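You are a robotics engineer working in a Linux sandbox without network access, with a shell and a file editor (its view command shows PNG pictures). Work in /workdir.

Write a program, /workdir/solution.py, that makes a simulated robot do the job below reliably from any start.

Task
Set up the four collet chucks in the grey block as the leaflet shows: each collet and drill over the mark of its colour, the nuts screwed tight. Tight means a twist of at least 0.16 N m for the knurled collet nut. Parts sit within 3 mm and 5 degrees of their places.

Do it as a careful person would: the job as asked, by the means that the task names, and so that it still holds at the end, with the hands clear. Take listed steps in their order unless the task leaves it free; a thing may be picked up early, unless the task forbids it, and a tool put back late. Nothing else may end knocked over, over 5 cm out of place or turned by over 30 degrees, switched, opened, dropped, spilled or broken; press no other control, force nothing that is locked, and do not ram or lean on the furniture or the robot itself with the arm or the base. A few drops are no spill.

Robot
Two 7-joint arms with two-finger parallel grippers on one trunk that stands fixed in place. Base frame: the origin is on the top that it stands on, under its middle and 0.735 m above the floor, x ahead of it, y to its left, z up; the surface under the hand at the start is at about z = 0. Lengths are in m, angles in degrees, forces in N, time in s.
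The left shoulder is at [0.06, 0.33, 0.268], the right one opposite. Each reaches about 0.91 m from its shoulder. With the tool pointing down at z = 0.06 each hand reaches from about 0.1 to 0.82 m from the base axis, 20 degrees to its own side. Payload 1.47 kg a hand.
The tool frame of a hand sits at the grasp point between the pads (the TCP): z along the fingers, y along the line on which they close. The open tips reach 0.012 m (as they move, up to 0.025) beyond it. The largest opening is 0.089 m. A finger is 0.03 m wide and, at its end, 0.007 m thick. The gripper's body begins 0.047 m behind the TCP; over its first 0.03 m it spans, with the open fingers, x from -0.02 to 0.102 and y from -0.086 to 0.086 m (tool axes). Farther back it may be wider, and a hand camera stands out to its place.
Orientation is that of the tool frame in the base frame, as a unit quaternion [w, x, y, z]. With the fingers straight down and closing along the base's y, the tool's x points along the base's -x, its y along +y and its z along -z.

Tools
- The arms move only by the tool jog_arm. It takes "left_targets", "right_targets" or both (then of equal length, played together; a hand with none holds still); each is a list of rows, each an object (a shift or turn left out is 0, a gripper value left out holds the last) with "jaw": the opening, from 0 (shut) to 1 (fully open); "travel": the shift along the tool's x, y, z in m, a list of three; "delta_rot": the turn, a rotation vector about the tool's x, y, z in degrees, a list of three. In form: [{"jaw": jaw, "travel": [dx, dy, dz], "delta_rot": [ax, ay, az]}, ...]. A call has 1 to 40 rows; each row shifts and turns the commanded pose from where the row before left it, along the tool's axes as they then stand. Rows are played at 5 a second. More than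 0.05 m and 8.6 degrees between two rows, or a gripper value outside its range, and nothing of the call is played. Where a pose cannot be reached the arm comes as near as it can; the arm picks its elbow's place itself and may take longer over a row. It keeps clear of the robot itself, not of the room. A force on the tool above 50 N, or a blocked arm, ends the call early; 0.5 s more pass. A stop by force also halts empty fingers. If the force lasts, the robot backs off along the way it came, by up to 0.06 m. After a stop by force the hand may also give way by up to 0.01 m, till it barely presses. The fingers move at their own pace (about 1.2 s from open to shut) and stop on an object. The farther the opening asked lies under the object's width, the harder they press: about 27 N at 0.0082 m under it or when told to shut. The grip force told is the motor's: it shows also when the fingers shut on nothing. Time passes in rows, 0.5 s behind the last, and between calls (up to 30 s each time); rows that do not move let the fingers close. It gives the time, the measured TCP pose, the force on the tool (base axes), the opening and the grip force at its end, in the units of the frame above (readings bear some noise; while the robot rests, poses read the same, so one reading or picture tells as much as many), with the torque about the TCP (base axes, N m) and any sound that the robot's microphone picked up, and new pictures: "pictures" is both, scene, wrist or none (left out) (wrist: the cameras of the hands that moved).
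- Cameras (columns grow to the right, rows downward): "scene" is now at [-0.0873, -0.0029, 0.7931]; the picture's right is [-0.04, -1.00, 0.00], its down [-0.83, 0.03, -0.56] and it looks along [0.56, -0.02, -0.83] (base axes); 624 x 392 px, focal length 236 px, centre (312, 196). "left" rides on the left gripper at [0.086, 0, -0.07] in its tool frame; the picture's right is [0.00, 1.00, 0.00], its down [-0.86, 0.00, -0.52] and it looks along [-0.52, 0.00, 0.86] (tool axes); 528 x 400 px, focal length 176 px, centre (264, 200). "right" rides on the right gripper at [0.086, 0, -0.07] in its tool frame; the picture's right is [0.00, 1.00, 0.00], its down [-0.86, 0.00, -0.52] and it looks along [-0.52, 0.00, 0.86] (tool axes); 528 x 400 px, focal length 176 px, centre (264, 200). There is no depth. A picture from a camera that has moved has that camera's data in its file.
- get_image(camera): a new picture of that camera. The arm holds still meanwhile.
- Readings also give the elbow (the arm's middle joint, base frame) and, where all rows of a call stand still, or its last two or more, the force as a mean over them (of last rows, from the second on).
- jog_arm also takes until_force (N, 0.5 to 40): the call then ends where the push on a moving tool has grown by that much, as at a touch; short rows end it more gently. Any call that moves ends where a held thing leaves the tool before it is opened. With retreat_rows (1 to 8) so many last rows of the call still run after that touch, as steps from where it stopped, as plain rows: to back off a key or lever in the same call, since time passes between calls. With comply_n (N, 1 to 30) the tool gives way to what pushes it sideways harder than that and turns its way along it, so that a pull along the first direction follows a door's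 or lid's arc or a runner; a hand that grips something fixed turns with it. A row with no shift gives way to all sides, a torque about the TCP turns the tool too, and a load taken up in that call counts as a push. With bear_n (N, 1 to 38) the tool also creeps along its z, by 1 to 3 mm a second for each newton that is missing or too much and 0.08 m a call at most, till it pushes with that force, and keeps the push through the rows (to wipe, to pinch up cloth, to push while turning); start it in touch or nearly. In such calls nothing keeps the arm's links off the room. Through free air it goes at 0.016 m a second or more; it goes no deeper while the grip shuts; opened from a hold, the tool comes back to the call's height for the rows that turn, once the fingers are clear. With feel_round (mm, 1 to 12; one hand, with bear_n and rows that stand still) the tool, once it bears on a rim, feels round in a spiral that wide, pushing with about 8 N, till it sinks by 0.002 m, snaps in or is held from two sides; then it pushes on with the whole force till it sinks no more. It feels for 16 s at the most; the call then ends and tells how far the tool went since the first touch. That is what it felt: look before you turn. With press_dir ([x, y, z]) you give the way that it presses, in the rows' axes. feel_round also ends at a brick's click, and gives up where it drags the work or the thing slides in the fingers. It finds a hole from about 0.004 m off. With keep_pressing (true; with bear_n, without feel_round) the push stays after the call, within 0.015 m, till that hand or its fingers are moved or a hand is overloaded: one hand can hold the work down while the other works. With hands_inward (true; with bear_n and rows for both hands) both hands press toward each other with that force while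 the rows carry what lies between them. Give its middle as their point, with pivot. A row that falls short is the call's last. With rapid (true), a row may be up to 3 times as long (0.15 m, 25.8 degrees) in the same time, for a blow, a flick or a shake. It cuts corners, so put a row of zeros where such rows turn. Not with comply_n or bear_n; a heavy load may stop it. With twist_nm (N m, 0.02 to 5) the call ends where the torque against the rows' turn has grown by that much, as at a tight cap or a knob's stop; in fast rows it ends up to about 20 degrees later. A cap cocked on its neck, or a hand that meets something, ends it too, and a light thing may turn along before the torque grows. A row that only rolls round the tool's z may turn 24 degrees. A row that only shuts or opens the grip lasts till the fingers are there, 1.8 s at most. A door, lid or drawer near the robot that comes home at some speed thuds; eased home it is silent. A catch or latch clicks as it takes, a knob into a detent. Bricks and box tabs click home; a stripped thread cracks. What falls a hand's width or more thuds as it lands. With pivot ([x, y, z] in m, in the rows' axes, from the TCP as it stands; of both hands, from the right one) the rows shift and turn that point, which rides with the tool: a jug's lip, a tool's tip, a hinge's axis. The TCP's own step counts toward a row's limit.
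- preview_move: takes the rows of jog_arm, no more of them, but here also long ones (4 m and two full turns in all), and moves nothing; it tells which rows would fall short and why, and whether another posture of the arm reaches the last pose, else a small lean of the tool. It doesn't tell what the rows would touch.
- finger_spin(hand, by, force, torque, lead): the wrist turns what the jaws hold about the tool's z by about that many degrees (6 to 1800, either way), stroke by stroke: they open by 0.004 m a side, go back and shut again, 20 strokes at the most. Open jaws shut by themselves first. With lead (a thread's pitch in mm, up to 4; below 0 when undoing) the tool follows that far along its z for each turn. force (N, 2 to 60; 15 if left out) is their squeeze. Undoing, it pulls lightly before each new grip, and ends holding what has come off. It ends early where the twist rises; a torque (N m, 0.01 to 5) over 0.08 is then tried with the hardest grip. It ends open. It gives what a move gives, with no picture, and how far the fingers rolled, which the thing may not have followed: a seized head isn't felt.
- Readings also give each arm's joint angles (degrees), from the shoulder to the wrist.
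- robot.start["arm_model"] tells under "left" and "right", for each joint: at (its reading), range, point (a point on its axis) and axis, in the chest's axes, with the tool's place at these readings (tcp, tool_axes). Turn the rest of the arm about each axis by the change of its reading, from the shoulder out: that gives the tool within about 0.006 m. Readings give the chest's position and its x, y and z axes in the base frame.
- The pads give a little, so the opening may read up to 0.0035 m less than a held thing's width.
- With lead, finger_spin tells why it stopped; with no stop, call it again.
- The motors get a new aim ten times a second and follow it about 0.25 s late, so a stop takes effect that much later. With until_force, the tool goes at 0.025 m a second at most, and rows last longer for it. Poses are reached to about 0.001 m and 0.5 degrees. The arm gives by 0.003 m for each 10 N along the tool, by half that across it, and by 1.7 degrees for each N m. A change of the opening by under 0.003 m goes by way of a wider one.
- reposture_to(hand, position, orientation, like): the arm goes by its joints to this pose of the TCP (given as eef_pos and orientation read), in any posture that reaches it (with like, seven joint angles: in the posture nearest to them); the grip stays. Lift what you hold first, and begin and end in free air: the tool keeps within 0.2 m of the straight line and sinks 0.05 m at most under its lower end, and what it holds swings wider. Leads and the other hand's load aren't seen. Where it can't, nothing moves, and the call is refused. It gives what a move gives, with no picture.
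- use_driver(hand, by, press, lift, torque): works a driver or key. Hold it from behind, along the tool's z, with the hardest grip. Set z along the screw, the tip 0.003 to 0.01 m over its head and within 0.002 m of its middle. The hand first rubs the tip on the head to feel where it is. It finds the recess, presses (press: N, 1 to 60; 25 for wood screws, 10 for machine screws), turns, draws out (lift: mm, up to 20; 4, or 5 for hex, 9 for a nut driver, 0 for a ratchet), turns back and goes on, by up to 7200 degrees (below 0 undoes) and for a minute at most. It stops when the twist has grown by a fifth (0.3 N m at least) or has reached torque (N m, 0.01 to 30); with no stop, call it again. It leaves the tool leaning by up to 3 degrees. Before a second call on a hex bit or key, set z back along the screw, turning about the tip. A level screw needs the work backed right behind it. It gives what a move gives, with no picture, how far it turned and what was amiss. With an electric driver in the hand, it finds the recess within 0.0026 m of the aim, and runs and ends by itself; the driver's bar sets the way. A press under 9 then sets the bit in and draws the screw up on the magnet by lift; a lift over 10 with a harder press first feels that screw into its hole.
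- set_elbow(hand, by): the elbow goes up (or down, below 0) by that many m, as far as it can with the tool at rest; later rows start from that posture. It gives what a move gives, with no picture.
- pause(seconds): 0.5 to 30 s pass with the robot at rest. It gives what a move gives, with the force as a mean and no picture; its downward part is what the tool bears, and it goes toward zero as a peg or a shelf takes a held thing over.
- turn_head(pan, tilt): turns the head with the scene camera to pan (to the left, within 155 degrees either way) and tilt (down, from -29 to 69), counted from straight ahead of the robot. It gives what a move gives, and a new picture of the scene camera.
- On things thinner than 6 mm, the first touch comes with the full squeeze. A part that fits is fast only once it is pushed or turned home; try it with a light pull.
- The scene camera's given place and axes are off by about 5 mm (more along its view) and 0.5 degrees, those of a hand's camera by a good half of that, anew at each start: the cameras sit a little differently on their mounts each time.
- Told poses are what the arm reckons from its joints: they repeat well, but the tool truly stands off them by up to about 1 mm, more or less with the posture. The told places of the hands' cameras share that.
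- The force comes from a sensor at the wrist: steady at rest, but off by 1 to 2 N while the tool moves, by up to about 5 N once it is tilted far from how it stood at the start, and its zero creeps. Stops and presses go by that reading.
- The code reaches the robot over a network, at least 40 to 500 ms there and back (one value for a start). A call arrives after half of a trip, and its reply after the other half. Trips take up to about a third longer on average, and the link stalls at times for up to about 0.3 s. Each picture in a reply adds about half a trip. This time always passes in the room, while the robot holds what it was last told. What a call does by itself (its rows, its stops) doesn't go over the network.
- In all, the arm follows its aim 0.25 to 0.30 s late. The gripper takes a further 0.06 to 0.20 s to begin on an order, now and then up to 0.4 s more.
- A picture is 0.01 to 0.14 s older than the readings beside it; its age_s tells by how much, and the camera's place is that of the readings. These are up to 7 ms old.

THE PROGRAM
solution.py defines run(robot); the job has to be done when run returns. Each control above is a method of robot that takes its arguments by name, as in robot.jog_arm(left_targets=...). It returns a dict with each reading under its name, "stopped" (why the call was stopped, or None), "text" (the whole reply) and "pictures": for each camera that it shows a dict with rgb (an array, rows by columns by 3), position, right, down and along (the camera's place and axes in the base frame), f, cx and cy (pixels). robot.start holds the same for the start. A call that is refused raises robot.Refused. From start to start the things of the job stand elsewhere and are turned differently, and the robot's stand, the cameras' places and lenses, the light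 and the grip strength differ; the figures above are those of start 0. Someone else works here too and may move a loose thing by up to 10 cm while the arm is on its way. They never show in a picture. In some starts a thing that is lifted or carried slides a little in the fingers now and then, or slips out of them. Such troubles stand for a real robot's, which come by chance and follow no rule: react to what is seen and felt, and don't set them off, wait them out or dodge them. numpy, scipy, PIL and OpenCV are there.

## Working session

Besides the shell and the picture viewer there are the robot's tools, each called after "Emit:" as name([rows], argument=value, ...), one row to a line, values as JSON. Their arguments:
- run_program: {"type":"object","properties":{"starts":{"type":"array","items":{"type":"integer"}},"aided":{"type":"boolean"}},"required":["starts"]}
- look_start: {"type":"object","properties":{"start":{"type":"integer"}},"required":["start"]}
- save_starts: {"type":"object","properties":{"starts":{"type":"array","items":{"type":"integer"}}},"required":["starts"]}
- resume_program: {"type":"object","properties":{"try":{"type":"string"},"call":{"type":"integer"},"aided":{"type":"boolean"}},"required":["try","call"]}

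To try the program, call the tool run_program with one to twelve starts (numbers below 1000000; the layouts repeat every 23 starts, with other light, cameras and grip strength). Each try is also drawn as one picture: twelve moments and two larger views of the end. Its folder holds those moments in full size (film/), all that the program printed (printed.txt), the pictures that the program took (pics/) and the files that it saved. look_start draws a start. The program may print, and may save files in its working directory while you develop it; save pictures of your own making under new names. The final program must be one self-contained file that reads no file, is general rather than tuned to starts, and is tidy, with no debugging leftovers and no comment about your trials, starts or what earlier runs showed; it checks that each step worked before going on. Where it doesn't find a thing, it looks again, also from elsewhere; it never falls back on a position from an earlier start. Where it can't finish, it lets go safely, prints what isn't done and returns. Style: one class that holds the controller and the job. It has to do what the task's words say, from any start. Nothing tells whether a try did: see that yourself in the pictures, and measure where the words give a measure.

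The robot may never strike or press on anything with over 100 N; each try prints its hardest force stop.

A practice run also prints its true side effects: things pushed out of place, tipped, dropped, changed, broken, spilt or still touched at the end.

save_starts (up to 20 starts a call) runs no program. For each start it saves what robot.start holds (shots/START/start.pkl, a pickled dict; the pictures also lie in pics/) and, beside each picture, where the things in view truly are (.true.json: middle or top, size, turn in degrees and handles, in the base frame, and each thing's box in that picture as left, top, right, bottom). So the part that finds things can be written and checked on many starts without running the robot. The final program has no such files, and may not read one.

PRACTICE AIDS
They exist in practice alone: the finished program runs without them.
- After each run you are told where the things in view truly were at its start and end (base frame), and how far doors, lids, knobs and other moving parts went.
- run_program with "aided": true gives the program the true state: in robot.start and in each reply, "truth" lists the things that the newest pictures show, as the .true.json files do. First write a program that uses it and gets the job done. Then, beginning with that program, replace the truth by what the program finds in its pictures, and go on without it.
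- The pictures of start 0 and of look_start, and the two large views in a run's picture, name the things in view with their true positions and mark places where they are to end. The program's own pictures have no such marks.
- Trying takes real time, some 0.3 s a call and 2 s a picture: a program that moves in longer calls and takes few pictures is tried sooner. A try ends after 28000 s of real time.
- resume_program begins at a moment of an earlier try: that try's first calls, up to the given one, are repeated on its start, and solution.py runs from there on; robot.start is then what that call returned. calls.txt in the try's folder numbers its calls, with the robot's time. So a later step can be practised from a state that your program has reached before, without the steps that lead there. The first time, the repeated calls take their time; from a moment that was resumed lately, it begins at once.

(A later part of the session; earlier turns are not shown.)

```bash
cd /workdir && ls && wc -l src/* dev/*.py && cat build.sh && cat src/00_head.py src/10_motion.py
```

```text
build.sh
dev
lay.py
pics
runs
shots
solution.py
src
src_v1
src_v2
start0
   184 src/00_head.py
   261 src/10_motion.py
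   242 src/20_vision.py
   270 src/30_find.py
   374 src/40_job.py
   171 dev/aided_job.py
    63 dev/base.py
    38 dev/dims.py
    15 dev/exp_drift.py
   154 dev/exp_ins.py
    16 dev/fk.py
    26 dev/leaf.py
    11 dev/m_torque.py
     2 dev/main.py
    14 dev/mont.py
    37 dev/off.py
    16 dev/show.py
     2 dev/snap.py
    46 dev/sweep.py
    79 dev/tri.py
    50 dev/wrap.py
  2071 total
#!/bin/bash
cd /workdir
cat src/00_head.py <(echo) src/10_motion.py <(echo) src/20_vision.py src/30_find.py src/40_job.py dev/wrap.py ${1:-dev/main.py} > solution.py
python3 -c "import solution"; python3 -m pyflakes solution.py 2>/dev/null
"""Sets up four collet chucks in their block: chucks, collets, drills, then the nuts, screwed tight.

A hand pose is [x, y, z, yaw, lean]: the point between the fingertips, the turn about the vertical
(180 puts the hand camera on the far side) and the lean about the line on which the fingers close.
"""
import collections
import functools
import itertools

import cv2
import numpy as np
from scipy import ndimage
from scipy.optimize import least_squares
from scipy.spatial.transform import Rotation

SIDE = {"left": 1, "right": -1}
OTHER = {"left": "right", "right": "left"}
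UPPER_ARM, FOREARM = 0.2977, 0.3512
FULL_GAP = 0.0888
TIP = np.array([0.0, 0.0, 0.0245])
CAMERA = np.array([0.086, 0.0, -0.07])
UP = np.array([0.0, 0.0, 1.0])

COLOURS = ("red", "yellow", "green", "blue")
HUE = {"red": 1.0, "yellow": 46.0, "green": 120.0, "blue": 230.0}
CONTRAST = {"red": (1.0, -0.7, -0.3), "yellow": (0.5, 0.5, -1.0), "green": (-0.8, 1.0, -0.2),
            "blue": (-0.8, -0.2, 1.0), "dark": (-0.34, -0.33, -0.33)}
FAINTEST_EDGE = 2.5
SIGHT_LINE = np.geomspace(0.0005, 0.11, 22)

# Measures of the block, in its own frame: y runs along the row of holes.
PITCH = 0.075
RAIL_TOP = 0.0515
MARK_OFFSET, MARK_LENGTH, MARK_WIDTH = 0.02625, 0.044, 0.0065
BLOCK_HALF = (0.037, 0.152)

# Measures of the parts, from the foot up.
DRILL_RADIUS = {"red": 0.003, "yellow": 0.004, "green": 0.005, "blue": 0.006}
DRILL_LENGTH = {"red": 0.090, "yellow": 0.096, "green": 0.102, "blue": 0.108}
FLATS, NUT_WIDTH = 0.0196, 0.0414
# The ways in which a part rests: its axis' angle from the vertical and the height of its foot.
RESTS = {"chuck": [(0, 0.005), (90, 0.020), (180, 0.086)], "collet": [(0, 0.0), (81, 0.0092), (180, 0.035)],
         "drill": [(0, 0.005), (90, 0.0045)], "nut": [(0, 0.0), (90, 0.021), (180, 0.023)]}
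HOLDER_TOP, TALLEST_LOOSE = 0.033, 0.12
HOLDER_MARGIN = {"chuck": 0.032, "drill": 0.026}
LEAFLET_HALF_WIDTH, LEAFLET_DEPTH, LEAFLET_TOP = 0.21, 0.148, 0.265
WORK_HALF_WIDTH = 0.47

# How the parts are taken: the opening to come with, the hand's leans, and how far from the foot
# the fingertips go to take a standing part, to raise a lying one and to lay it elsewhere.
OPENING = {"chuck": 0.050, "collet": 0.042, "drill": 0.024, "nut": 0.058}
LEANS = {"chuck": (0, -12), "collet": (0, -15), "drill": (0, -15, -30), "nut": (-27,)}
GRIP_HEIGHT = {"chuck": (0.060, 0.069, 0.073), "collet": (0.018, 0.0195, 0.022), "drill": (0.055, 0.044, 0.05),
               "nut": (0.0095, 0.004, 0.010)}
RAISING_SPREAD = 45

# How the parts are set in, in the leaflet's order: the push, and the height of the foot
# on the rim, deep enough to let go, and in its seat.
KINDS = ("chuck", "collet", "drill", "nut")
PUSH = {"chuck": 10, "collet": 5, "drill": 5, "nut": 6}
RIM = {"chuck": 0.044, "collet": 0.092, "drill": 0.1055, "nut": 0.1055}
DEEP = {"chuck": 0.008, "collet": 0.085, "drill": 0.080, "nut": 0.0888}
SEAT = {"chuck": 0.006, "collet": 0.0702, "drill": 0.070, "nut": 0.0865}
PECKS = 0.001 * np.array([(0, 0), (2.2, 0), (-2.2, 0), (0, 2), (0, -2), (2, 2), (-2, 2), (-2, -2), (2, -2), (4.4, 0), (-4.4, 0),
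                          (6.5, 0), (-6.5, 0)])

SCREWING_HEIGHT, SCREWING_LEAN, SCREWING_GAP = 0.089, -40.0, 0.05
THREAD_TURN, TIGHT_SEAT = 1020.0, 0.082
# The twist to aim for, and the least that two strokes in a row must take; the task asks for 0.16 N m.
TIGHT_TWIST, ENOUGH_TWIST = 0.30, 0.22


class Trouble(Exception):
    """A step did not work out."""


def about(axis, degrees):
    return cv2.Rodrigues(np.radians(degrees) * np.eye(3)["xyz".index(axis)])[0]


def tool_axes(yaw, lean):
    return about("z", yaw) @ np.diag([-1.0, 1.0, -1.0]) @ about("y", lean)


def wrapped(degrees, period=360.0):
    return (degrees + period / 2) % period - period / 2


def unit(vectors):
    return vectors / (np.linalg.norm(vectors, axis=-1, keepdims=True) + 1e-12)


def raised(pose, by):
    return np.add(pose, [0, 0, by, 0, 0])


def at_height(pose, z):
    return np.array([pose[0], pose[1], z, pose[3], pose[4]])


@functools.cache
def pieces(kind, colour):
    """A part as convex pieces: how each stands out in a picture, its (height, radius) profile and its corners.

    The first piece is the one to spot the part by; a profile of one entry is the mouth of a hole.
    """
    if kind == "chuck":
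        shape = [("dark", [(0.040, 0.0245), (0.056, 0.0245)]), ("any", [(0.0714, 0.0158), (0.085, 0.0158), (0.086, 0.0148)]),
                 ("dark", [(0.086, 0.0127)]), ("any", [(0.056, 0.0148), (0.0714, 0.0148)]), ("any", [(0.0, 0.01), (0.040, 0.01)])]
    elif kind == "collet":
        shape = [(colour, [(0.0234, 0.0126), (0.0297, 0.0126), (0.035, 0.0096)]), ("any", [(0.0, 0.0095), (0.022, 0.0113)]),
                 ("not " + colour, [(0.035, DRILL_RADIUS[colour] + 0.001)])]
    elif kind == "drill":
        radius, length = DRILL_RADIUS[colour] - 0.0002, DRILL_LENGTH[colour] - 0.0005
        shape = [("band of " + colour, [(0.038, radius), (0.048, radius)]),
                 ("any", [(0.0, radius), (length - 0.6 * radius, radius), (length, 0.0)])]
    else:
        shape = [("dark", [(0.0, 0.0197), (0.001, 0.0206), (0.0175, 0.0206), (0.023, 0.0177)]),
                 ("dark", [(0.023, 0.0106)]), ("dark", [(0.0, 0.0165)])]
    angles = np.linspace(0, 2 * np.pi, 60, endpoint=False)
    flats = FLATS if kind == "chuck" else 1.0
    return [(channel, np.array(profile),
             np.concatenate([np.column_stack([r * np.cos(angles), np.clip(r * np.sin(angles), -flats, flats), z + 0 * angles])
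                             for z, r in profile]))
            for channel, profile in shape]


def shape_of(part):
    return pieces(part["kind"], part["colour"])


def new_part(kind, colour, foot, axes):
    return {"kind": kind, "colour": colour if kind in ("collet", "drill") else None, "foot": np.asarray(foot, float),
            "axes": axes, "identity": object(), "station": None, "bad yaws": []}


def width_of(part):
    return {"chuck": 0.031, "collet": 0.0255, "nut": NUT_WIDTH}.get(part["kind"]) or 2 * DRILL_RADIUS[part["colour"]]


def corners_of(part):
    return part["foot"] + np.concatenate([corners[::5] for _, _, corners in shape_of(part)]) @ part["axes"].T


def turned(part, rotation, pivot):
    return dict(part, foot=pivot + rotation @ (part["foot"] - pivot), axes=rotation @ part["axes"])


def heading_of(vector):
    return np.degrees(np.arctan2(vector[1], vector[0]))


def along_part(part, height):
    return part["foot"] + height * part["axes"][:, 2]


def eye_catcher(part):
    """The middle of the piece that a part is spotted by."""
    return along_part(part, shape_of(part)[0][1][[0, -1], 0].mean())


def upright(part):
    return part["axes"][2, 2] > 0.95


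class ChuckSetter:
    """The controller of both arms and the job."""

    def __init__(self, robot):
        self.robot = robot
        self.state = robot.start
        self.aim = {hand: self.measured(hand) for hand in SIDE}
        self.pose = {hand: self.measured_pose(hand) for hand in SIDE}
        self.mount = {hand: np.zeros(6) for hand in SIDE}
        self.held = {hand: None for hand in SIDE}
        self.block = None
        self.order = COLOURS
        self.parts = []
        self.boxes = {}
        self.leaflet = None
        self.last_seen = np.array([0.45, 0.0])
        self.failures = collections.Counter()
        self.tight = set()

    # ------------------------------------------------------------------ arms

    def measured(self, hand):
        """The TCP's position and the tool's axes as the arm tells them."""
        w, x, y, z = self.state[hand + "_orientation"]
        return np.array(self.state[hand + "_eef_pos"]), Rotation.from_quat([x, y, z, w]).as_matrix()

    def measured_pose(self, hand):
        """The hand pose, its yaw counted as far round as the wrist is wound."""
        position, axes = self.measured(hand)
        tip = position + axes @ TIP
        yaw = np.degrees(np.arctan2(-axes[0, 1], axes[1, 1]))
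        wound = self.easy_yaw(hand, tip) + SIDE[hand] * self.state[hand + "_joint angles"][6]
        return np.array([*tip, wound + wrapped(yaw - wound), np.degrees(np.arctan2(axes[2, 0], -axes[2, 2]))])

    def gap(self, hand):
        return self.state[hand + "_finger_gap"]

    def force(self, hand):
        return np.array(self.state[hand + "_contact_force"])

    def shoulder(self, hand):
        return np.array([0.06, 0.33 * SIDE[hand], 0.268])

    def easy_yaw(self, hand, place):
        """The yaw at which the last wrist joint stands in the middle of its range."""
        dx, dy = np.asarray(place)[:2] - self.shoulder(hand)[:2]
        return 180.0 + np.degrees(np.arctan2(dy, dx))

    def posture(self, hand, pose):
        """For a pose, elbow up: the arm's heading, its upper arm's pitch, its stretch and the bend of its wrist."""
        along = tool_axes(*pose[3:])[:, 2]
        reach = forearm = pose[:3] - 0.2715 * along - self.shoulder(hand)
        outward = np.cross(along, np.cross(UP, reach))
        for _ in range(4):
            sense = np.sign(forearm @ outward)
            wrist = reach - 0.076 * sense * unit(forearm - (forearm @ along) * along)
            stretch, heading = np.linalg.norm(wrist), np.arctan2(wrist[1], wrist[0])
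            spread = (UPPER_ARM ** 2 + stretch ** 2 - FOREARM ** 2) / (2 * UPPER_ARM * stretch)
            rise = np.arcsin(wrist[2] / stretch) + np.arccos(np.clip(spread, -1, 1))
            drop = np.arctan2(wrist[2] - UPPER_ARM * np.sin(rise), np.hypot(*wrist[:2]) - UPPER_ARM * np.cos(rise)) - 0.222
            forearm = np.array([np.cos(heading) * np.cos(drop), np.sin(heading) * np.cos(drop), np.sin(drop)])
        return np.degrees(heading), 79.8 - np.degrees(rise), stretch, sense * np.degrees(np.arccos(forearm @ along))

    def reaches(self, hand, pose):
        """Whether the arm takes a pose with ease, and without its elbow going back behind the robot."""
        _, pitch, stretch, bend = self.posture(hand, pose)
        return stretch < 0.63 and pitch > -43 and abs(bend) > 22 and abs(pose[3] - self.easy_yaw(hand, pose)) < 145

    def straighten(self, hand, pose=None):
        """Goes by the joints to a pose in free air, with the elbow straight above the line to the hand."""
        pose = self.pose[hand] if pose is None else np.asarray(pose, float)
        heading, pitch, _, bend = self.posture(hand, pose)
        axes, side = tool_axes(*pose[3:]), SIDE[hand]
        like = [-side * heading, pitch, 0.0, 180 - pitch - bend, 0.0, bend, side * (pose[3] - 180 - heading)]
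        self.state = self.robot.reposture_to(hand=hand, position=(pose[:3] - axes @ TIP).tolist(), like=np.round(like, 1).tolist(),
                                             orientation=np.roll(Rotation.from_matrix(axes).as_quat(), 1).tolist())
        self.pose[hand], self.aim[hand] = pose, (pose[:3] - axes @ TIP, axes)
        if self.state["stopped"]:
            self.pose[hand], self.aim[hand] = self.measured_pose(hand), self.measured(hand)
            raise Trouble(self.state["stopped"])

    def jog(self, hand, rows, **options):
        """Plays rows; returns why they were stopped, if they were."""
        for first in range(0, len(rows), 40):
            self.state = self.robot.jog_arm(**{hand + "_targets": rows[first:first + 40]}, **options)
            if self.state["stopped"]:
                break
        return self.state["stopped"]

    def rows_through(self, hand, poses, step, turn):
        """Rows that lead through the poses, the hand poses on the way, and the aim that they leave."""
        position, axes = self.aim[hand]
        rows, track = [], [self.pose[hand]]
        for goal in poses:
            start, change = track[-1], np.asarray(goal, float) - track[-1]
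            swing = np.hypot(*change[3:])
            count = int(np.ceil(max(np.linalg.norm(change[:3]) / step, swing / turn, 1) - 1e-6))
            for pose in start + change * np.linspace(0, 1, count + 1)[1:, None]:
                goal_axes = tool_axes(*pose[3:])
                while True:
                    shift = axes.T @ (pose[:3] - goal_axes @ TIP - position)
                    rotation = Rotation.from_matrix(axes.T @ goal_axes).as_rotvec(degrees=True)
                    pieces = int(max(np.linalg.norm(shift) / 0.049, np.linalg.norm(rotation) / 8.45)) + 1
                    # The robot rounds the rows, so the aim is carried on from the rounded values.
                    shift, rotation = np.round(shift / pieces, 4), np.round(rotation / pieces, 1)
                    rows.append({"travel": shift.tolist(), "delta_rot": rotation.tolist()})
                    position, axes = position + axes @ shift, axes @ Rotation.from_rotvec(rotation, degrees=True).as_matrix()
                    if pieces == 1:
                        break
                track.append(pose)
        return rows, np.array(track), (position, axes)

    def move(self, hand, *poses, step=0.04, turn=8.0, gap=None, **options):
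        """Moves through the poses in straight lines; returns whether a stop that was asked for ended it."""
        rows, track, aim = self.rows_through(hand, poses, step, turn)
        if gap is not None:
            rows[0]["jaw"] = min(1.0, gap / FULL_GAP)
        stopped = self.jog(hand, rows, **options)
        reached, pose = self.measured_pose(hand), track[-1]
        if stopped:
            fine = ndimage.zoom(track, (20, 1), order=1)
            pose = fine[np.argmin(np.linalg.norm((fine - reached) * [1, 1, 1, 0.002, 0.002], axis=1))]
            aim = pose[:3] - tool_axes(*pose[3:]) @ TIP, tool_axes(*pose[3:])
        short = np.linalg.norm(reached[:3] - pose[:3]) > 0.006 or np.abs(reached[3:] - pose[3:]).max() > 4
        if short or "bear_n" in options or "the measured one" in (stopped or ""):
            pose, aim = reached, self.measured(hand)
        self.pose[hand], self.aim[hand] = pose, aim
        if stopped and (not options or "blocked" in stopped or "left the tool" in stopped):
            raise Trouble(stopped)
        if short and not options:
            raise Trouble("the %s hand fell short of its aim" % hand)
        return bool(stopped)

    def set_gap(self, hand, gap):
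        """Opens or shuts the fingers and returns the opening that they came to."""
        self.jog(hand, [{"jaw": min(1.0, gap / FULL_GAP)}])
        return self.gap(hand)

    def lower(self, hand, z, force, step=0.003):
        """Lowers the fingertips to a height or to a touch, and returns the height reached."""
        self.move(hand, at_height(self.pose[hand], z), step=step, until_force=force)
        return self.measured_pose(hand)[2]

    # ------------------------------------------------------------------ room for the hands

    @staticmethod
    def finger_boxes(gap):
        """Boxes (low and high corner, tool frame) that enclose both fingers with their links."""
        pad = gap / 2
        tip = np.interp(gap, [0.026, 0.042, 0.06, FULL_GAP], [0.0253, 0.024, 0.0212, 0.012])
        knuckle = np.interp(gap, [0.0, 0.02, 0.05, FULL_GAP], [0.054, 0.063, 0.076, 0.086])
        boxes = [[(-0.015, pad, tip - 0.037), (0.015, pad + 0.007, tip)],
                 [(-0.008, pad + 0.007, tip - 0.045), (0.008, pad + 0.014, tip - 0.008)],
                 [(-0.0135, min(pad, 0.028), -0.05), (0.0135, pad + 0.019, tip - 0.037)]]
        for share in (0.25, 0.5, 0.75, 1.0):
            y = pad + 0.019 + share * (knuckle - pad - 0.019)
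            boxes.append([(-0.006, y - 0.009, -0.07), (0.006, y, tip - 0.038 - 0.029 * share)])
        boxes = np.array(boxes)
        return np.concatenate([boxes, boxes * [1, -1, 1]])

    def hand_points(self, gap):
        """Points on the edges and undersides of the fingers, the gripper's body and the camera."""
        body = [[(-0.021, -0.053, -0.06), (0.028, 0.053, -0.047)], [(-0.03, -0.053, -0.15), (0.036, 0.053, -0.068)],
                [(-0.057, -0.018, -0.12), (-0.03, 0.018, -0.08)], [(0.07, -0.022, -0.1), (0.104, 0.022, -0.064)]]
        points = []
        for low, high in [*self.finger_boxes(gap), *np.array(body)]:
            spacing = 0.004 if np.abs(high - low)[1] < 0.03 else 0.008
            lines = [np.linspace(a, b, int(abs(b - a) / spacing) + 2) for a, b in zip(low, high)]
            grid = np.stack(np.meshgrid(*lines, indexing="ij"), -1)
            points += [grid[:, :, -1], grid[[0, 0, -1, -1], [0, -1, 0, -1]]]
        return np.concatenate([p.reshape(-1, 3) for p in points]) - TIP

    def distances(self, points, spare=()):
        """How far each point is from everything known that stands on the table."""
        def to_prism(beside, top):
            above = points[:, 2] - top
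            return np.where((beside > 0) & (above > 0), np.hypot(beside, above), np.maximum(beside, above))

        least = np.ones(len(points))
        if self.leaflet is not None:
            ahead, aside, above = ((points - self.leaflet[0]) @ self.leaflet[1]).T
            before = (ahead * LEAFLET_TOP + above * LEAFLET_DEPTH) / np.hypot(LEAFLET_TOP, LEAFLET_DEPTH)
            least = np.max([before, np.abs(aside) - LEAFLET_HALF_WIDTH, above], axis=0)
        for centre, yaw, half, top in self.boxes.values():
            local = np.abs((points[:, :2] - centre) @ about("z", yaw)[:2, :2]) - half
            least = np.minimum(least, to_prism(np.maximum(local[:, 0], local[:, 1]), top))
        low, high = points[:, :2].min(axis=0) - 0.06, points[:, :2].max(axis=0) + 0.06
        spared = [part["identity"] for part in (*spare, *self.held.values()) if part]
        for part in self.parts:
            if part["identity"] not in spared:
                for x, y, radius, top in self.columns(part):
                    if low[0] < x < high[0] and low[1] < y < high[1]:
                        least = np.minimum(least, to_prism(np.hypot(points[:, 0] - x, points[:, 1] - y) - radius, top))
        return least

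    def clearance(self, points, spare=()):
        return self.distances(points, spare).min()

    @staticmethod
    def columns(part):
        """Upright cylinders (x, y, radius, top) that enclose a part."""
        axis, columns = part["axes"][:, 2], []
        for _, profile, _ in pieces(part["kind"], part["colour"]):
            if len(profile) > 1:
                (first, last), radius, slant = profile[[0, -1], 0], profile[:, 1].max(), np.hypot(*axis[:2])
                centres = part["foot"] + np.outer(np.linspace(first, last, int((last - first) * slant / 0.006) + 2), axis)
                if slant < 0.02:
                    centres = centres[[np.argmax(centres[:, 2])]]
                columns += [(x, y, radius, z + radius * slant) for x, y, z in centres]
        return columns

    def room(self, pose, points, spare=()):
        return self.clearance(pose[:3] + points @ tool_axes(*pose[3:]).T, spare)

    def best_pose(self, hand, poses, gap, spare=(), enough=0.008, least=0.0015):
        """Of the poses, in their order, the first with enough room, else the one with the most."""
        points = self.hand_points(gap)
        best, most = None, least
        for pose in poses:
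            pose = np.asarray(pose, float)
            if self.reaches(hand, pose) and self.reaches(hand, at_height(pose, max(pose[2], 0.18))):
                room = self.room(pose, points, spare)
                if room >= enough:
                    return pose
                if room > most:
                    best, most = pose, room
        return best

    def travel(self, hand, goal, gap=None):
        """Goes up, across and down to a pose, high enough for the hand and what it holds."""
        start, goal, part = self.pose[hand], np.asarray(goal, float), self.held[hand]
        points = self.hand_points(max(self.gap(hand), gap or 0))[::3]
        if part:
            points = np.concatenate([points, corners_of(part["grip"])])
        distance = np.linalg.norm((goal - start)[:2])
        way = np.linspace(start, goal, int(max(distance / 0.012, np.hypot(*(goal - start)[3:]) / 10)) + 2)
        by_joints = not part and distance > 0.05
        if by_joints:
            ends = (way[[0, -1], :2] - self.shoulder(hand)[:2]) @ [1, 1j]
            arc = np.linspace(*np.abs(ends), len(way)) * np.exp(1j * np.linspace(*np.angle(ends), len(way)))
            way[:, :2] = self.shoulder(hand)[:2] + np.column_stack([arc.real, arc.imag])
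        swept = np.concatenate([at_height(pose, 0)[:3] + points @ tool_axes(*pose[3:]).T for pose in way])
        height = max(start[2], goal[2])
        while self.clearance(swept + height * UP) < (0.025 if by_joints else 0.014) and height < 0.33:
            height += 0.006
        up, over = at_height(start, height), at_height(goal, height)
        step = 0.025 if part else 0.04
        if by_joints:
            if height - start[2] > 0.001:
                self.move(hand, up)
            self.straighten(hand, over)
        else:
            self.move(hand, up, up, over, step=step)
            if abs(self.state[hand + "_joint angles"][2]) > 15 and distance > 0.05:
                self.straighten(hand)
        if gap and abs(gap - self.gap(hand)) > 0.003:
            self.set_gap(hand, gap)
        if height > max(goal[2], TALLEST_LOOSE) + 0.001:
            self.move(hand, at_height(goal, max(goal[2], TALLEST_LOOSE)), step=step)
        if self.pose[hand][2] > goal[2] + 0.001 and self.lower(hand, goal[2], 6, step=0.005) > goal[2] + 0.004:
            raise Trouble("the %s hand met something on its way down" % hand)

    def park(self, hand):
        """Takes a hand to its own side, out of the way of the other."""
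        middle = 0.0 if self.block is None else self.block[1]
        y = max(middle + 0.36, 0.33) if hand == "left" else min(middle - 0.36, -0.31)
        goal = np.array([0.46, y, 0.23, 180.0, 0.0])
        if np.abs(goal - self.pose[hand]).max() > 0.02:
            self.travel(hand, goal, gap=None if self.held[hand] else 0.03)

    def use(self, hand):
        self.park(OTHER[hand])

    def unwind(self):
        """Brings both arms to their own sides, and turns the wrists back from the ends of their range."""
        for hand in SIDE:
            wound = self.pose[hand][3] - self.easy_yaw(hand, self.pose[hand])
            self.straighten(hand, [0.46, 0.31 * SIDE[hand], 0.25, 180 + np.clip(wound, -150, 150), 0])
            self.move(hand, [0.46, 0.31 * SIDE[hand], 0.23, 180, 0])
```

```bash
cd /workdir && cat src/20_vision.py
```

```text
    # ------------------------------------------------------------------ pictures

    def look(self, hand):
        """A new picture of a hand camera."""
        return self.view_of(hand, self.robot.get_image(camera=hand)["pictures"][hand])

    def view_of(self, hand, picture):
        """A picture with its colours balanced on the gripper's white body, and what the gripper hides."""
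        rgb = np.asarray(picture["rgb"], np.float32)
        rows, columns = rgb.shape[:2]
        white = np.median(rgb[-35:, columns // 3:2 * columns // 3].reshape(-1, 3), axis=0)
        view = {"hand": hand, "rgb": rgb * (white.mean() / white), "tool": self.measured(hand),
                "position": np.array(picture["position"], float),
                "axes": np.array([picture["right"], picture["down"], picture["along"]], float).T,
                "f": picture["f"], "centre": np.array([picture["cx"], picture["cy"]]) - 0.5}
        position, axes = view["tool"]
        hidden = np.zeros((rows, columns), np.uint8)
        for box in self.finger_boxes(self.gap(hand)):
            corners = np.array(list(itertools.product(*box.T)))
            self.fill(hidden, self.project(view, position + corners @ axes.T))
        hidden = cv2.dilate(hidden, np.ones((5, 5), np.uint8))
        if self.held[hand] and self.held[hand]["kind"] == "drill":
            hidden[:] = 0
        hidden[int(self.project(view, position + axes @ [0.027, 0, -0.047])[1]) - 2:] = 1
        hidden[:3] = hidden[:, :3] = hidden[:, -3:] = 1
        view["free"] = 1.0 - hidden.astype(np.float32)
        return view

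    @staticmethod
    def fill(mask, pixels):
        cv2.fillConvexPoly(mask, cv2.convexHull(np.clip(pixels, -3000, 3000).round().astype(np.int32)), 1)

    def camera(self, view, mount=None):
        """The camera's true place and axes, given how it sits on its mount."""
        mount = self.mount[view["hand"]] if mount is None else mount
        return view["position"] + view["axes"] @ mount[:3], view["axes"] @ cv2.Rodrigues(mount[3:])[0]

    def project(self, view, points, mount=None):
        origin, axes = self.camera(view, mount)
        local = (points - origin) @ axes
        return view["centre"] + view["f"] * local[..., :2] / np.maximum(local[..., 2:], 0.005)

    def on_level(self, view, pixels, z):
        """Where the rays through the pixels meet a level plane."""
        origin, axes = self.camera(view)
        flat = (np.asarray(pixels, float) - view["centre"]) / view["f"]
        rays = flat @ axes[:, :2].T + axes[:, 2]
        return origin + rays * (z - origin[2]) / np.minimum(rays[..., 2:], -1e-3)

    @staticmethod
    def sample(image, pixels):
        return ndimage.map_coordinates(image, [pixels[..., 1], pixels[..., 0]], order=1)

    def plan_view(self, view, image, xs, ys, z):
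        """An image of the view laid on a level plane, with x along its rows and y along its columns."""
        x, y = np.meshgrid(xs, ys, indexing="ij")
        pixels = self.project(view, np.stack([x, y, np.full_like(x, z)], -1)).astype(np.float32)
        return cv2.remap(image.astype(np.float32), pixels[..., 0], pixels[..., 1], cv2.INTER_LINEAR)

    @staticmethod
    def channel(view, name):
        if name not in view:
            view[name] = view["rgb"] @ np.float32(CONTRAST[name.split()[-1]]) * (-1 if name.startswith("not") else 1)
        return view[name]

    def painted(self, view, colour):
        """Which pixels show one of the four marking colours."""
        if "hsv" not in view:
            view["hsv"] = cv2.split(cv2.cvtColor(view["rgb"] / 255, cv2.COLOR_RGB2HSV))
        hue, saturation, value = view["hsv"]
        spread, least = {"red": (14, 0.42), "yellow": (10, 0.55), "green": (45, 0.3), "blue": (24, 0.36)}[colour]
        return (np.abs(wrapped(hue - HUE[colour])) < spread) & (saturation > least) & (value > 0.14) & (view["free"] > 0)

    def outline(self, view, shape, origin, axes, mount=None):
        """Points (in the thing's frame) along the outlines of its pieces, with their normals in the picture and channels."""
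        eye = (self.camera(view)[0] - origin) @ axes
        at, normals, channels = [], [], []
        for channel, profile, corners in shape:
            if len(profile) == 1 and (eye[2] - profile[0, 0]) * (1 if profile[0, 0] else -1) < 0.2 * np.linalg.norm(eye):
                continue
            pixels = self.project(view, origin + corners @ axes.T, mount)
            loop = cv2.convexHull(pixels.astype(np.float32), returnPoints=False)[:, 0]
            if channel.startswith("band"):
                near = (round(heading_of(eye) / 6) + np.arange(-14, 15)) % 60
                loop = np.append(near[::-1], near + 60)
            loop = np.append(loop, loop[0])
            sides = np.diff(pixels[loop], axis=0)
            way = np.append(0, np.cumsum(np.linalg.norm(sides, axis=1)))
            stops = np.linspace(0, way[-1], int(np.clip(way[-1] / 2, 12, 120)) + 1)[1:] - 0.01
            points = np.column_stack([np.interp(stops, way, line) for line in corners[loop].T])
            rays = points[:, None] + unit(eye - points)[:, None] * SIGHT_LINE[:, None]
            seen = np.ones(len(points), bool)
            for _, other, extent in shape:
                if len(other) > 1 and other is not profile:
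                    radius = np.interp(rays[..., 2], *other.T, left=0, right=0) - 0.0002
                    seen &= ~((np.hypot(rays[..., 0], rays[..., 1]) < radius) & (np.abs(rays[..., 1]) < extent[:, 1].max())).any(axis=1)
            at.append(points[seen])
            normals.append(unit(sides[np.searchsorted(way, stops[seen]) - 1, ::-1] * [1, -1]))
            channels += [channel] * seen.sum()
        return np.concatenate(at), np.concatenate(normals), np.array(channels)

    def in_sight(self, view, points, spare, mount=None):
        """Which points are in the picture, with neither the gripper nor another known thing before them."""
        seen = self.sample(view["free"], self.project(view, points, mount)) > 0.99
        if spare is not None and seen.any():
            rays = points[seen, None] + unit(self.camera(view)[0] - points[seen])[:, None] * SIGHT_LINE[:, None]
            seen[seen] = (self.distances(rays.reshape(-1, 3), spare).reshape(rays.shape[:2]) > -0.0005).all(axis=1)
        return seen

    def find_edges(self, view, pixels, normals, channels, reach):
        """Searches along the normals for edges; returns how far off they lie and how strong they are."""
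        offsets = np.arange(-reach - 1.5, reach + 1.51, 0.25)
        probes = pixels[:, None] + normals[:, None] * offsets[:, None]
        falls = np.zeros(probes.shape[:2])
        for name in set(channels):
            chosen = channels == name
            images = np.moveaxis(view["rgb"], 2, 0) if name == "any" else [self.channel(view, name)]
            profiles = np.array([self.sample(image, probes[chosen]) for image in images])
            fall = -4 * ndimage.gaussian_filter1d(profiles, 2.4, order=1, mode="nearest")
            falls[chosen] = np.sqrt((fall ** 2).mean(axis=0)) if name == "any" else fall[0]
        before, middle, after = falls[:, 5:-7], falls[:, 6:-6], falls[:, 7:-5]
        offsets = offsets[6:-6]
        peaks = np.where((middle >= before) & (middle > after) & (middle > 0), middle, 0)
        peaks *= self.sample(view["free"], probes[:, 6:-6]) > 0.99
        best = np.arange(len(pixels)), np.argmax(np.sqrt(peaks) * np.exp(-0.5 * (offsets / reach) ** 2), axis=1)
        bend = np.minimum(before[best] - 2 * middle[best] + after[best], -1e-6)
        return offsets[best[1]] + 0.25 * np.clip(0.5 * (before[best] - after[best]) / bend, -1, 1), peaks[best]

    def fit(self, views, shape, model, slack, reaches=(5, 3, 2), spare=None, start=None):
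        """Fits the outlines of a shape to the edges in the views.

        model(values) gives the shape's origin and axes and the camera's mount; the values are expected within
        slack of zero. The result is the values, the share of the outline in sight that lies on edges, and the
        number of its points that do.
        """
        slack = np.asarray(slack, float)
        values = np.zeros(len(slack)) if start is None else np.asarray(start, float)
        for reach in reaches:
            origin, axes, mount = model(values)
            matches, sought = [], 0
            for view in views:
                at, normals, channels = self.outline(view, shape, origin, axes, mount)
                seen = self.in_sight(view, origin + at @ axes.T, spare, mount)
                pixels, normals = self.project(view, origin + at[seen] @ axes.T, mount), normals[seen]
                offsets, strength = self.find_edges(view, pixels, normals, channels[seen], reach)
                good = strength > FAINTEST_EDGE
                matches.append((view, at[seen][good], (pixels + normals * offsets[:, None])[good], normals[good]))
                sought += seen.sum()

            def misfit(trial):
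                origin, axes, mount = model(trial * slack)
                errors = [((self.project(view, origin + at @ axes.T, mount) - pixels) * normals).sum(axis=1)
                          for view, at, pixels, normals in matches]
                return np.concatenate(errors)

            def softened(trial):
                errors = misfit(trial) / (0.2 * reach)
                return np.append(trial, 0.2 * reach * np.sign(errors) * np.sqrt(np.log1p(errors ** 2)))

            values = slack * least_squares(softened, values / slack, method="lm", max_nfev=60, xtol=1e-3, ftol=1e-3).x
        count = int((np.abs(misfit(values / slack)) < 0.8).sum())
        return values, count / max(sought, 1), count

    # ------------------------------------------------------------------ the block

    def station(self, colour, block=None):
        """Where the hole with the mark of a colour is."""
        x, y, yaw = self.block if block is None else block
        return np.array([x, y]) + about("z", yaw)[:2, 1] * PITCH * (self.order.index(colour) - 1.5)

    def marks(self):
        """The eight colour marks on the rails, as the pieces of a shape."""
        corners = np.array([(x * MARK_WIDTH / 2, y * MARK_LENGTH / 2, RAIL_TOP) for x in (-1, 1) for y in (-1, 1)])
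        return [(colour, (), corners + [rail * MARK_OFFSET, (index - 1.5) * PITCH, 0])
                for index, colour in enumerate(self.order) for rail in (-1, 1)]

    def block_model(self, values):
        x, y, yaw = self.block + values[:3]
        return np.array([x, y, 0.0]), about("z", yaw), values[3:] if len(values) > 3 else None

    def spot_block(self, view):
        """Searches a view for two rows of four colour marks; returns the block's pose and its colours."""
        cell, margin = 0.002, 72
        xs, ys = np.arange(0.08, 0.76, cell), np.arange(-0.48, 0.48, cell)
        maps = np.array([cv2.GaussianBlur(self.plan_view(view, self.painted(view, colour), xs, ys, RAIL_TOP), (0, 0), 1.2)
                         for colour in COLOURS])
        rows, columns = len(xs) - 2 * margin, len(ys) - 2 * margin
        best, found = 0.25, None
        for yaw in np.arange(-90, 90, 2.0):
            axes = about("z", yaw)[:2, :2]
            votes = np.zeros((4, 4, rows, columns), np.float32)
            for index, rail, t in itertools.product(range(4), (-1, 1), (-0.4, 0, 0.4)):
                spot = axes @ [rail * MARK_OFFSET, (index - 1.5) * PITCH + t * MARK_LENGTH]
                i, j = np.round(spot / cell).astype(int) + margin
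                votes[index] += maps[:, i:i + rows, j:j + columns] / 6
            score = np.sqrt(votes.max(axis=1)).mean(axis=0) ** 2
            i, j = np.unravel_index(score.argmax(), score.shape)
            order = tuple(COLOURS[k] for k in votes[:, :, i, j].argmax(axis=1))
            if score[i, j] > best and len(set(order)) == 4 and votes[:, :, i, j].max(axis=1).min() > 0.1:
                best, found = score[i, j], (np.array([xs[i + margin], ys[j + margin], yaw]), order)
        return found

    def find_block(self):
        for x, y, z in ((0.40, 0.03, 0.23), (0.46, 0.14, 0.27), (0.40, -0.07, 0.27)):
            self.move("left", [x, y, z, 180, 0], gap=FULL_GAP)
            view = self.look("left")
            found = self.spot_block(view)
            if found:
                self.order = found[1]
                self.set_block(found[0])
                return view
        raise Trouble("the block was not found")

    def set_block(self, block):
        self.block = np.array(block)
        self.boxes["block"] = (self.block[:2], self.block[2], np.array(BLOCK_HALF), RAIL_TOP)
        self.boxes["lugs"] = (self.block[:2], self.block[2], np.array([0.013, BLOCK_HALF[1] + 0.02]), 0.012)

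    def calibrate(self, hand):
        """Finds how a camera sits on its mount, and the block's exact pose, from views all round the marks."""
        views = []
        for along, z, yaw in ((0.05, 0.15, 175), (0.0, 0.10, 105), (-0.06, 0.09, 150), (0.06, 0.09, 210), (0.0, 0.10, 255)):
            x, y = self.block[:2] + about("z", self.block[2])[:2, 1] * along
            self.travel(hand, [x, y, z + 0.03, yaw, 0], gap=FULL_GAP)
            views.append(self.look(hand))
        values, share, count = self.fit(views, self.marks(), self.block_model, [0.05, 0.05, 20] + [0.01] * 3 + [0.02] * 3,
                                        reaches=(12, 8, 5, 3, 2, 2))
        if share < 0.5:
            raise Trouble("the %s camera could not be calibrated on the block's marks" % hand)
        self.set_block(self.block + values[:3])
        self.mount[hand] = values[3:]
        self.note("calibrated", hand, self.block[:2] * 1000, self.block[2], values[3:6] * 1000, np.degrees(values[6:]), share, count)
        return views

    def station_in(self, view, colour):
        """A hole's place as this view shows it, which takes out the arm's own error in this posture."""
        change, share, count = self.fit([view], self.marks(), self.block_model, [0.002, 0.002, 0.3], reaches=(3, 2))
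        return self.station(colour, self.block + change if count > 30 else None)

    def note(self, *things):
        pass
```

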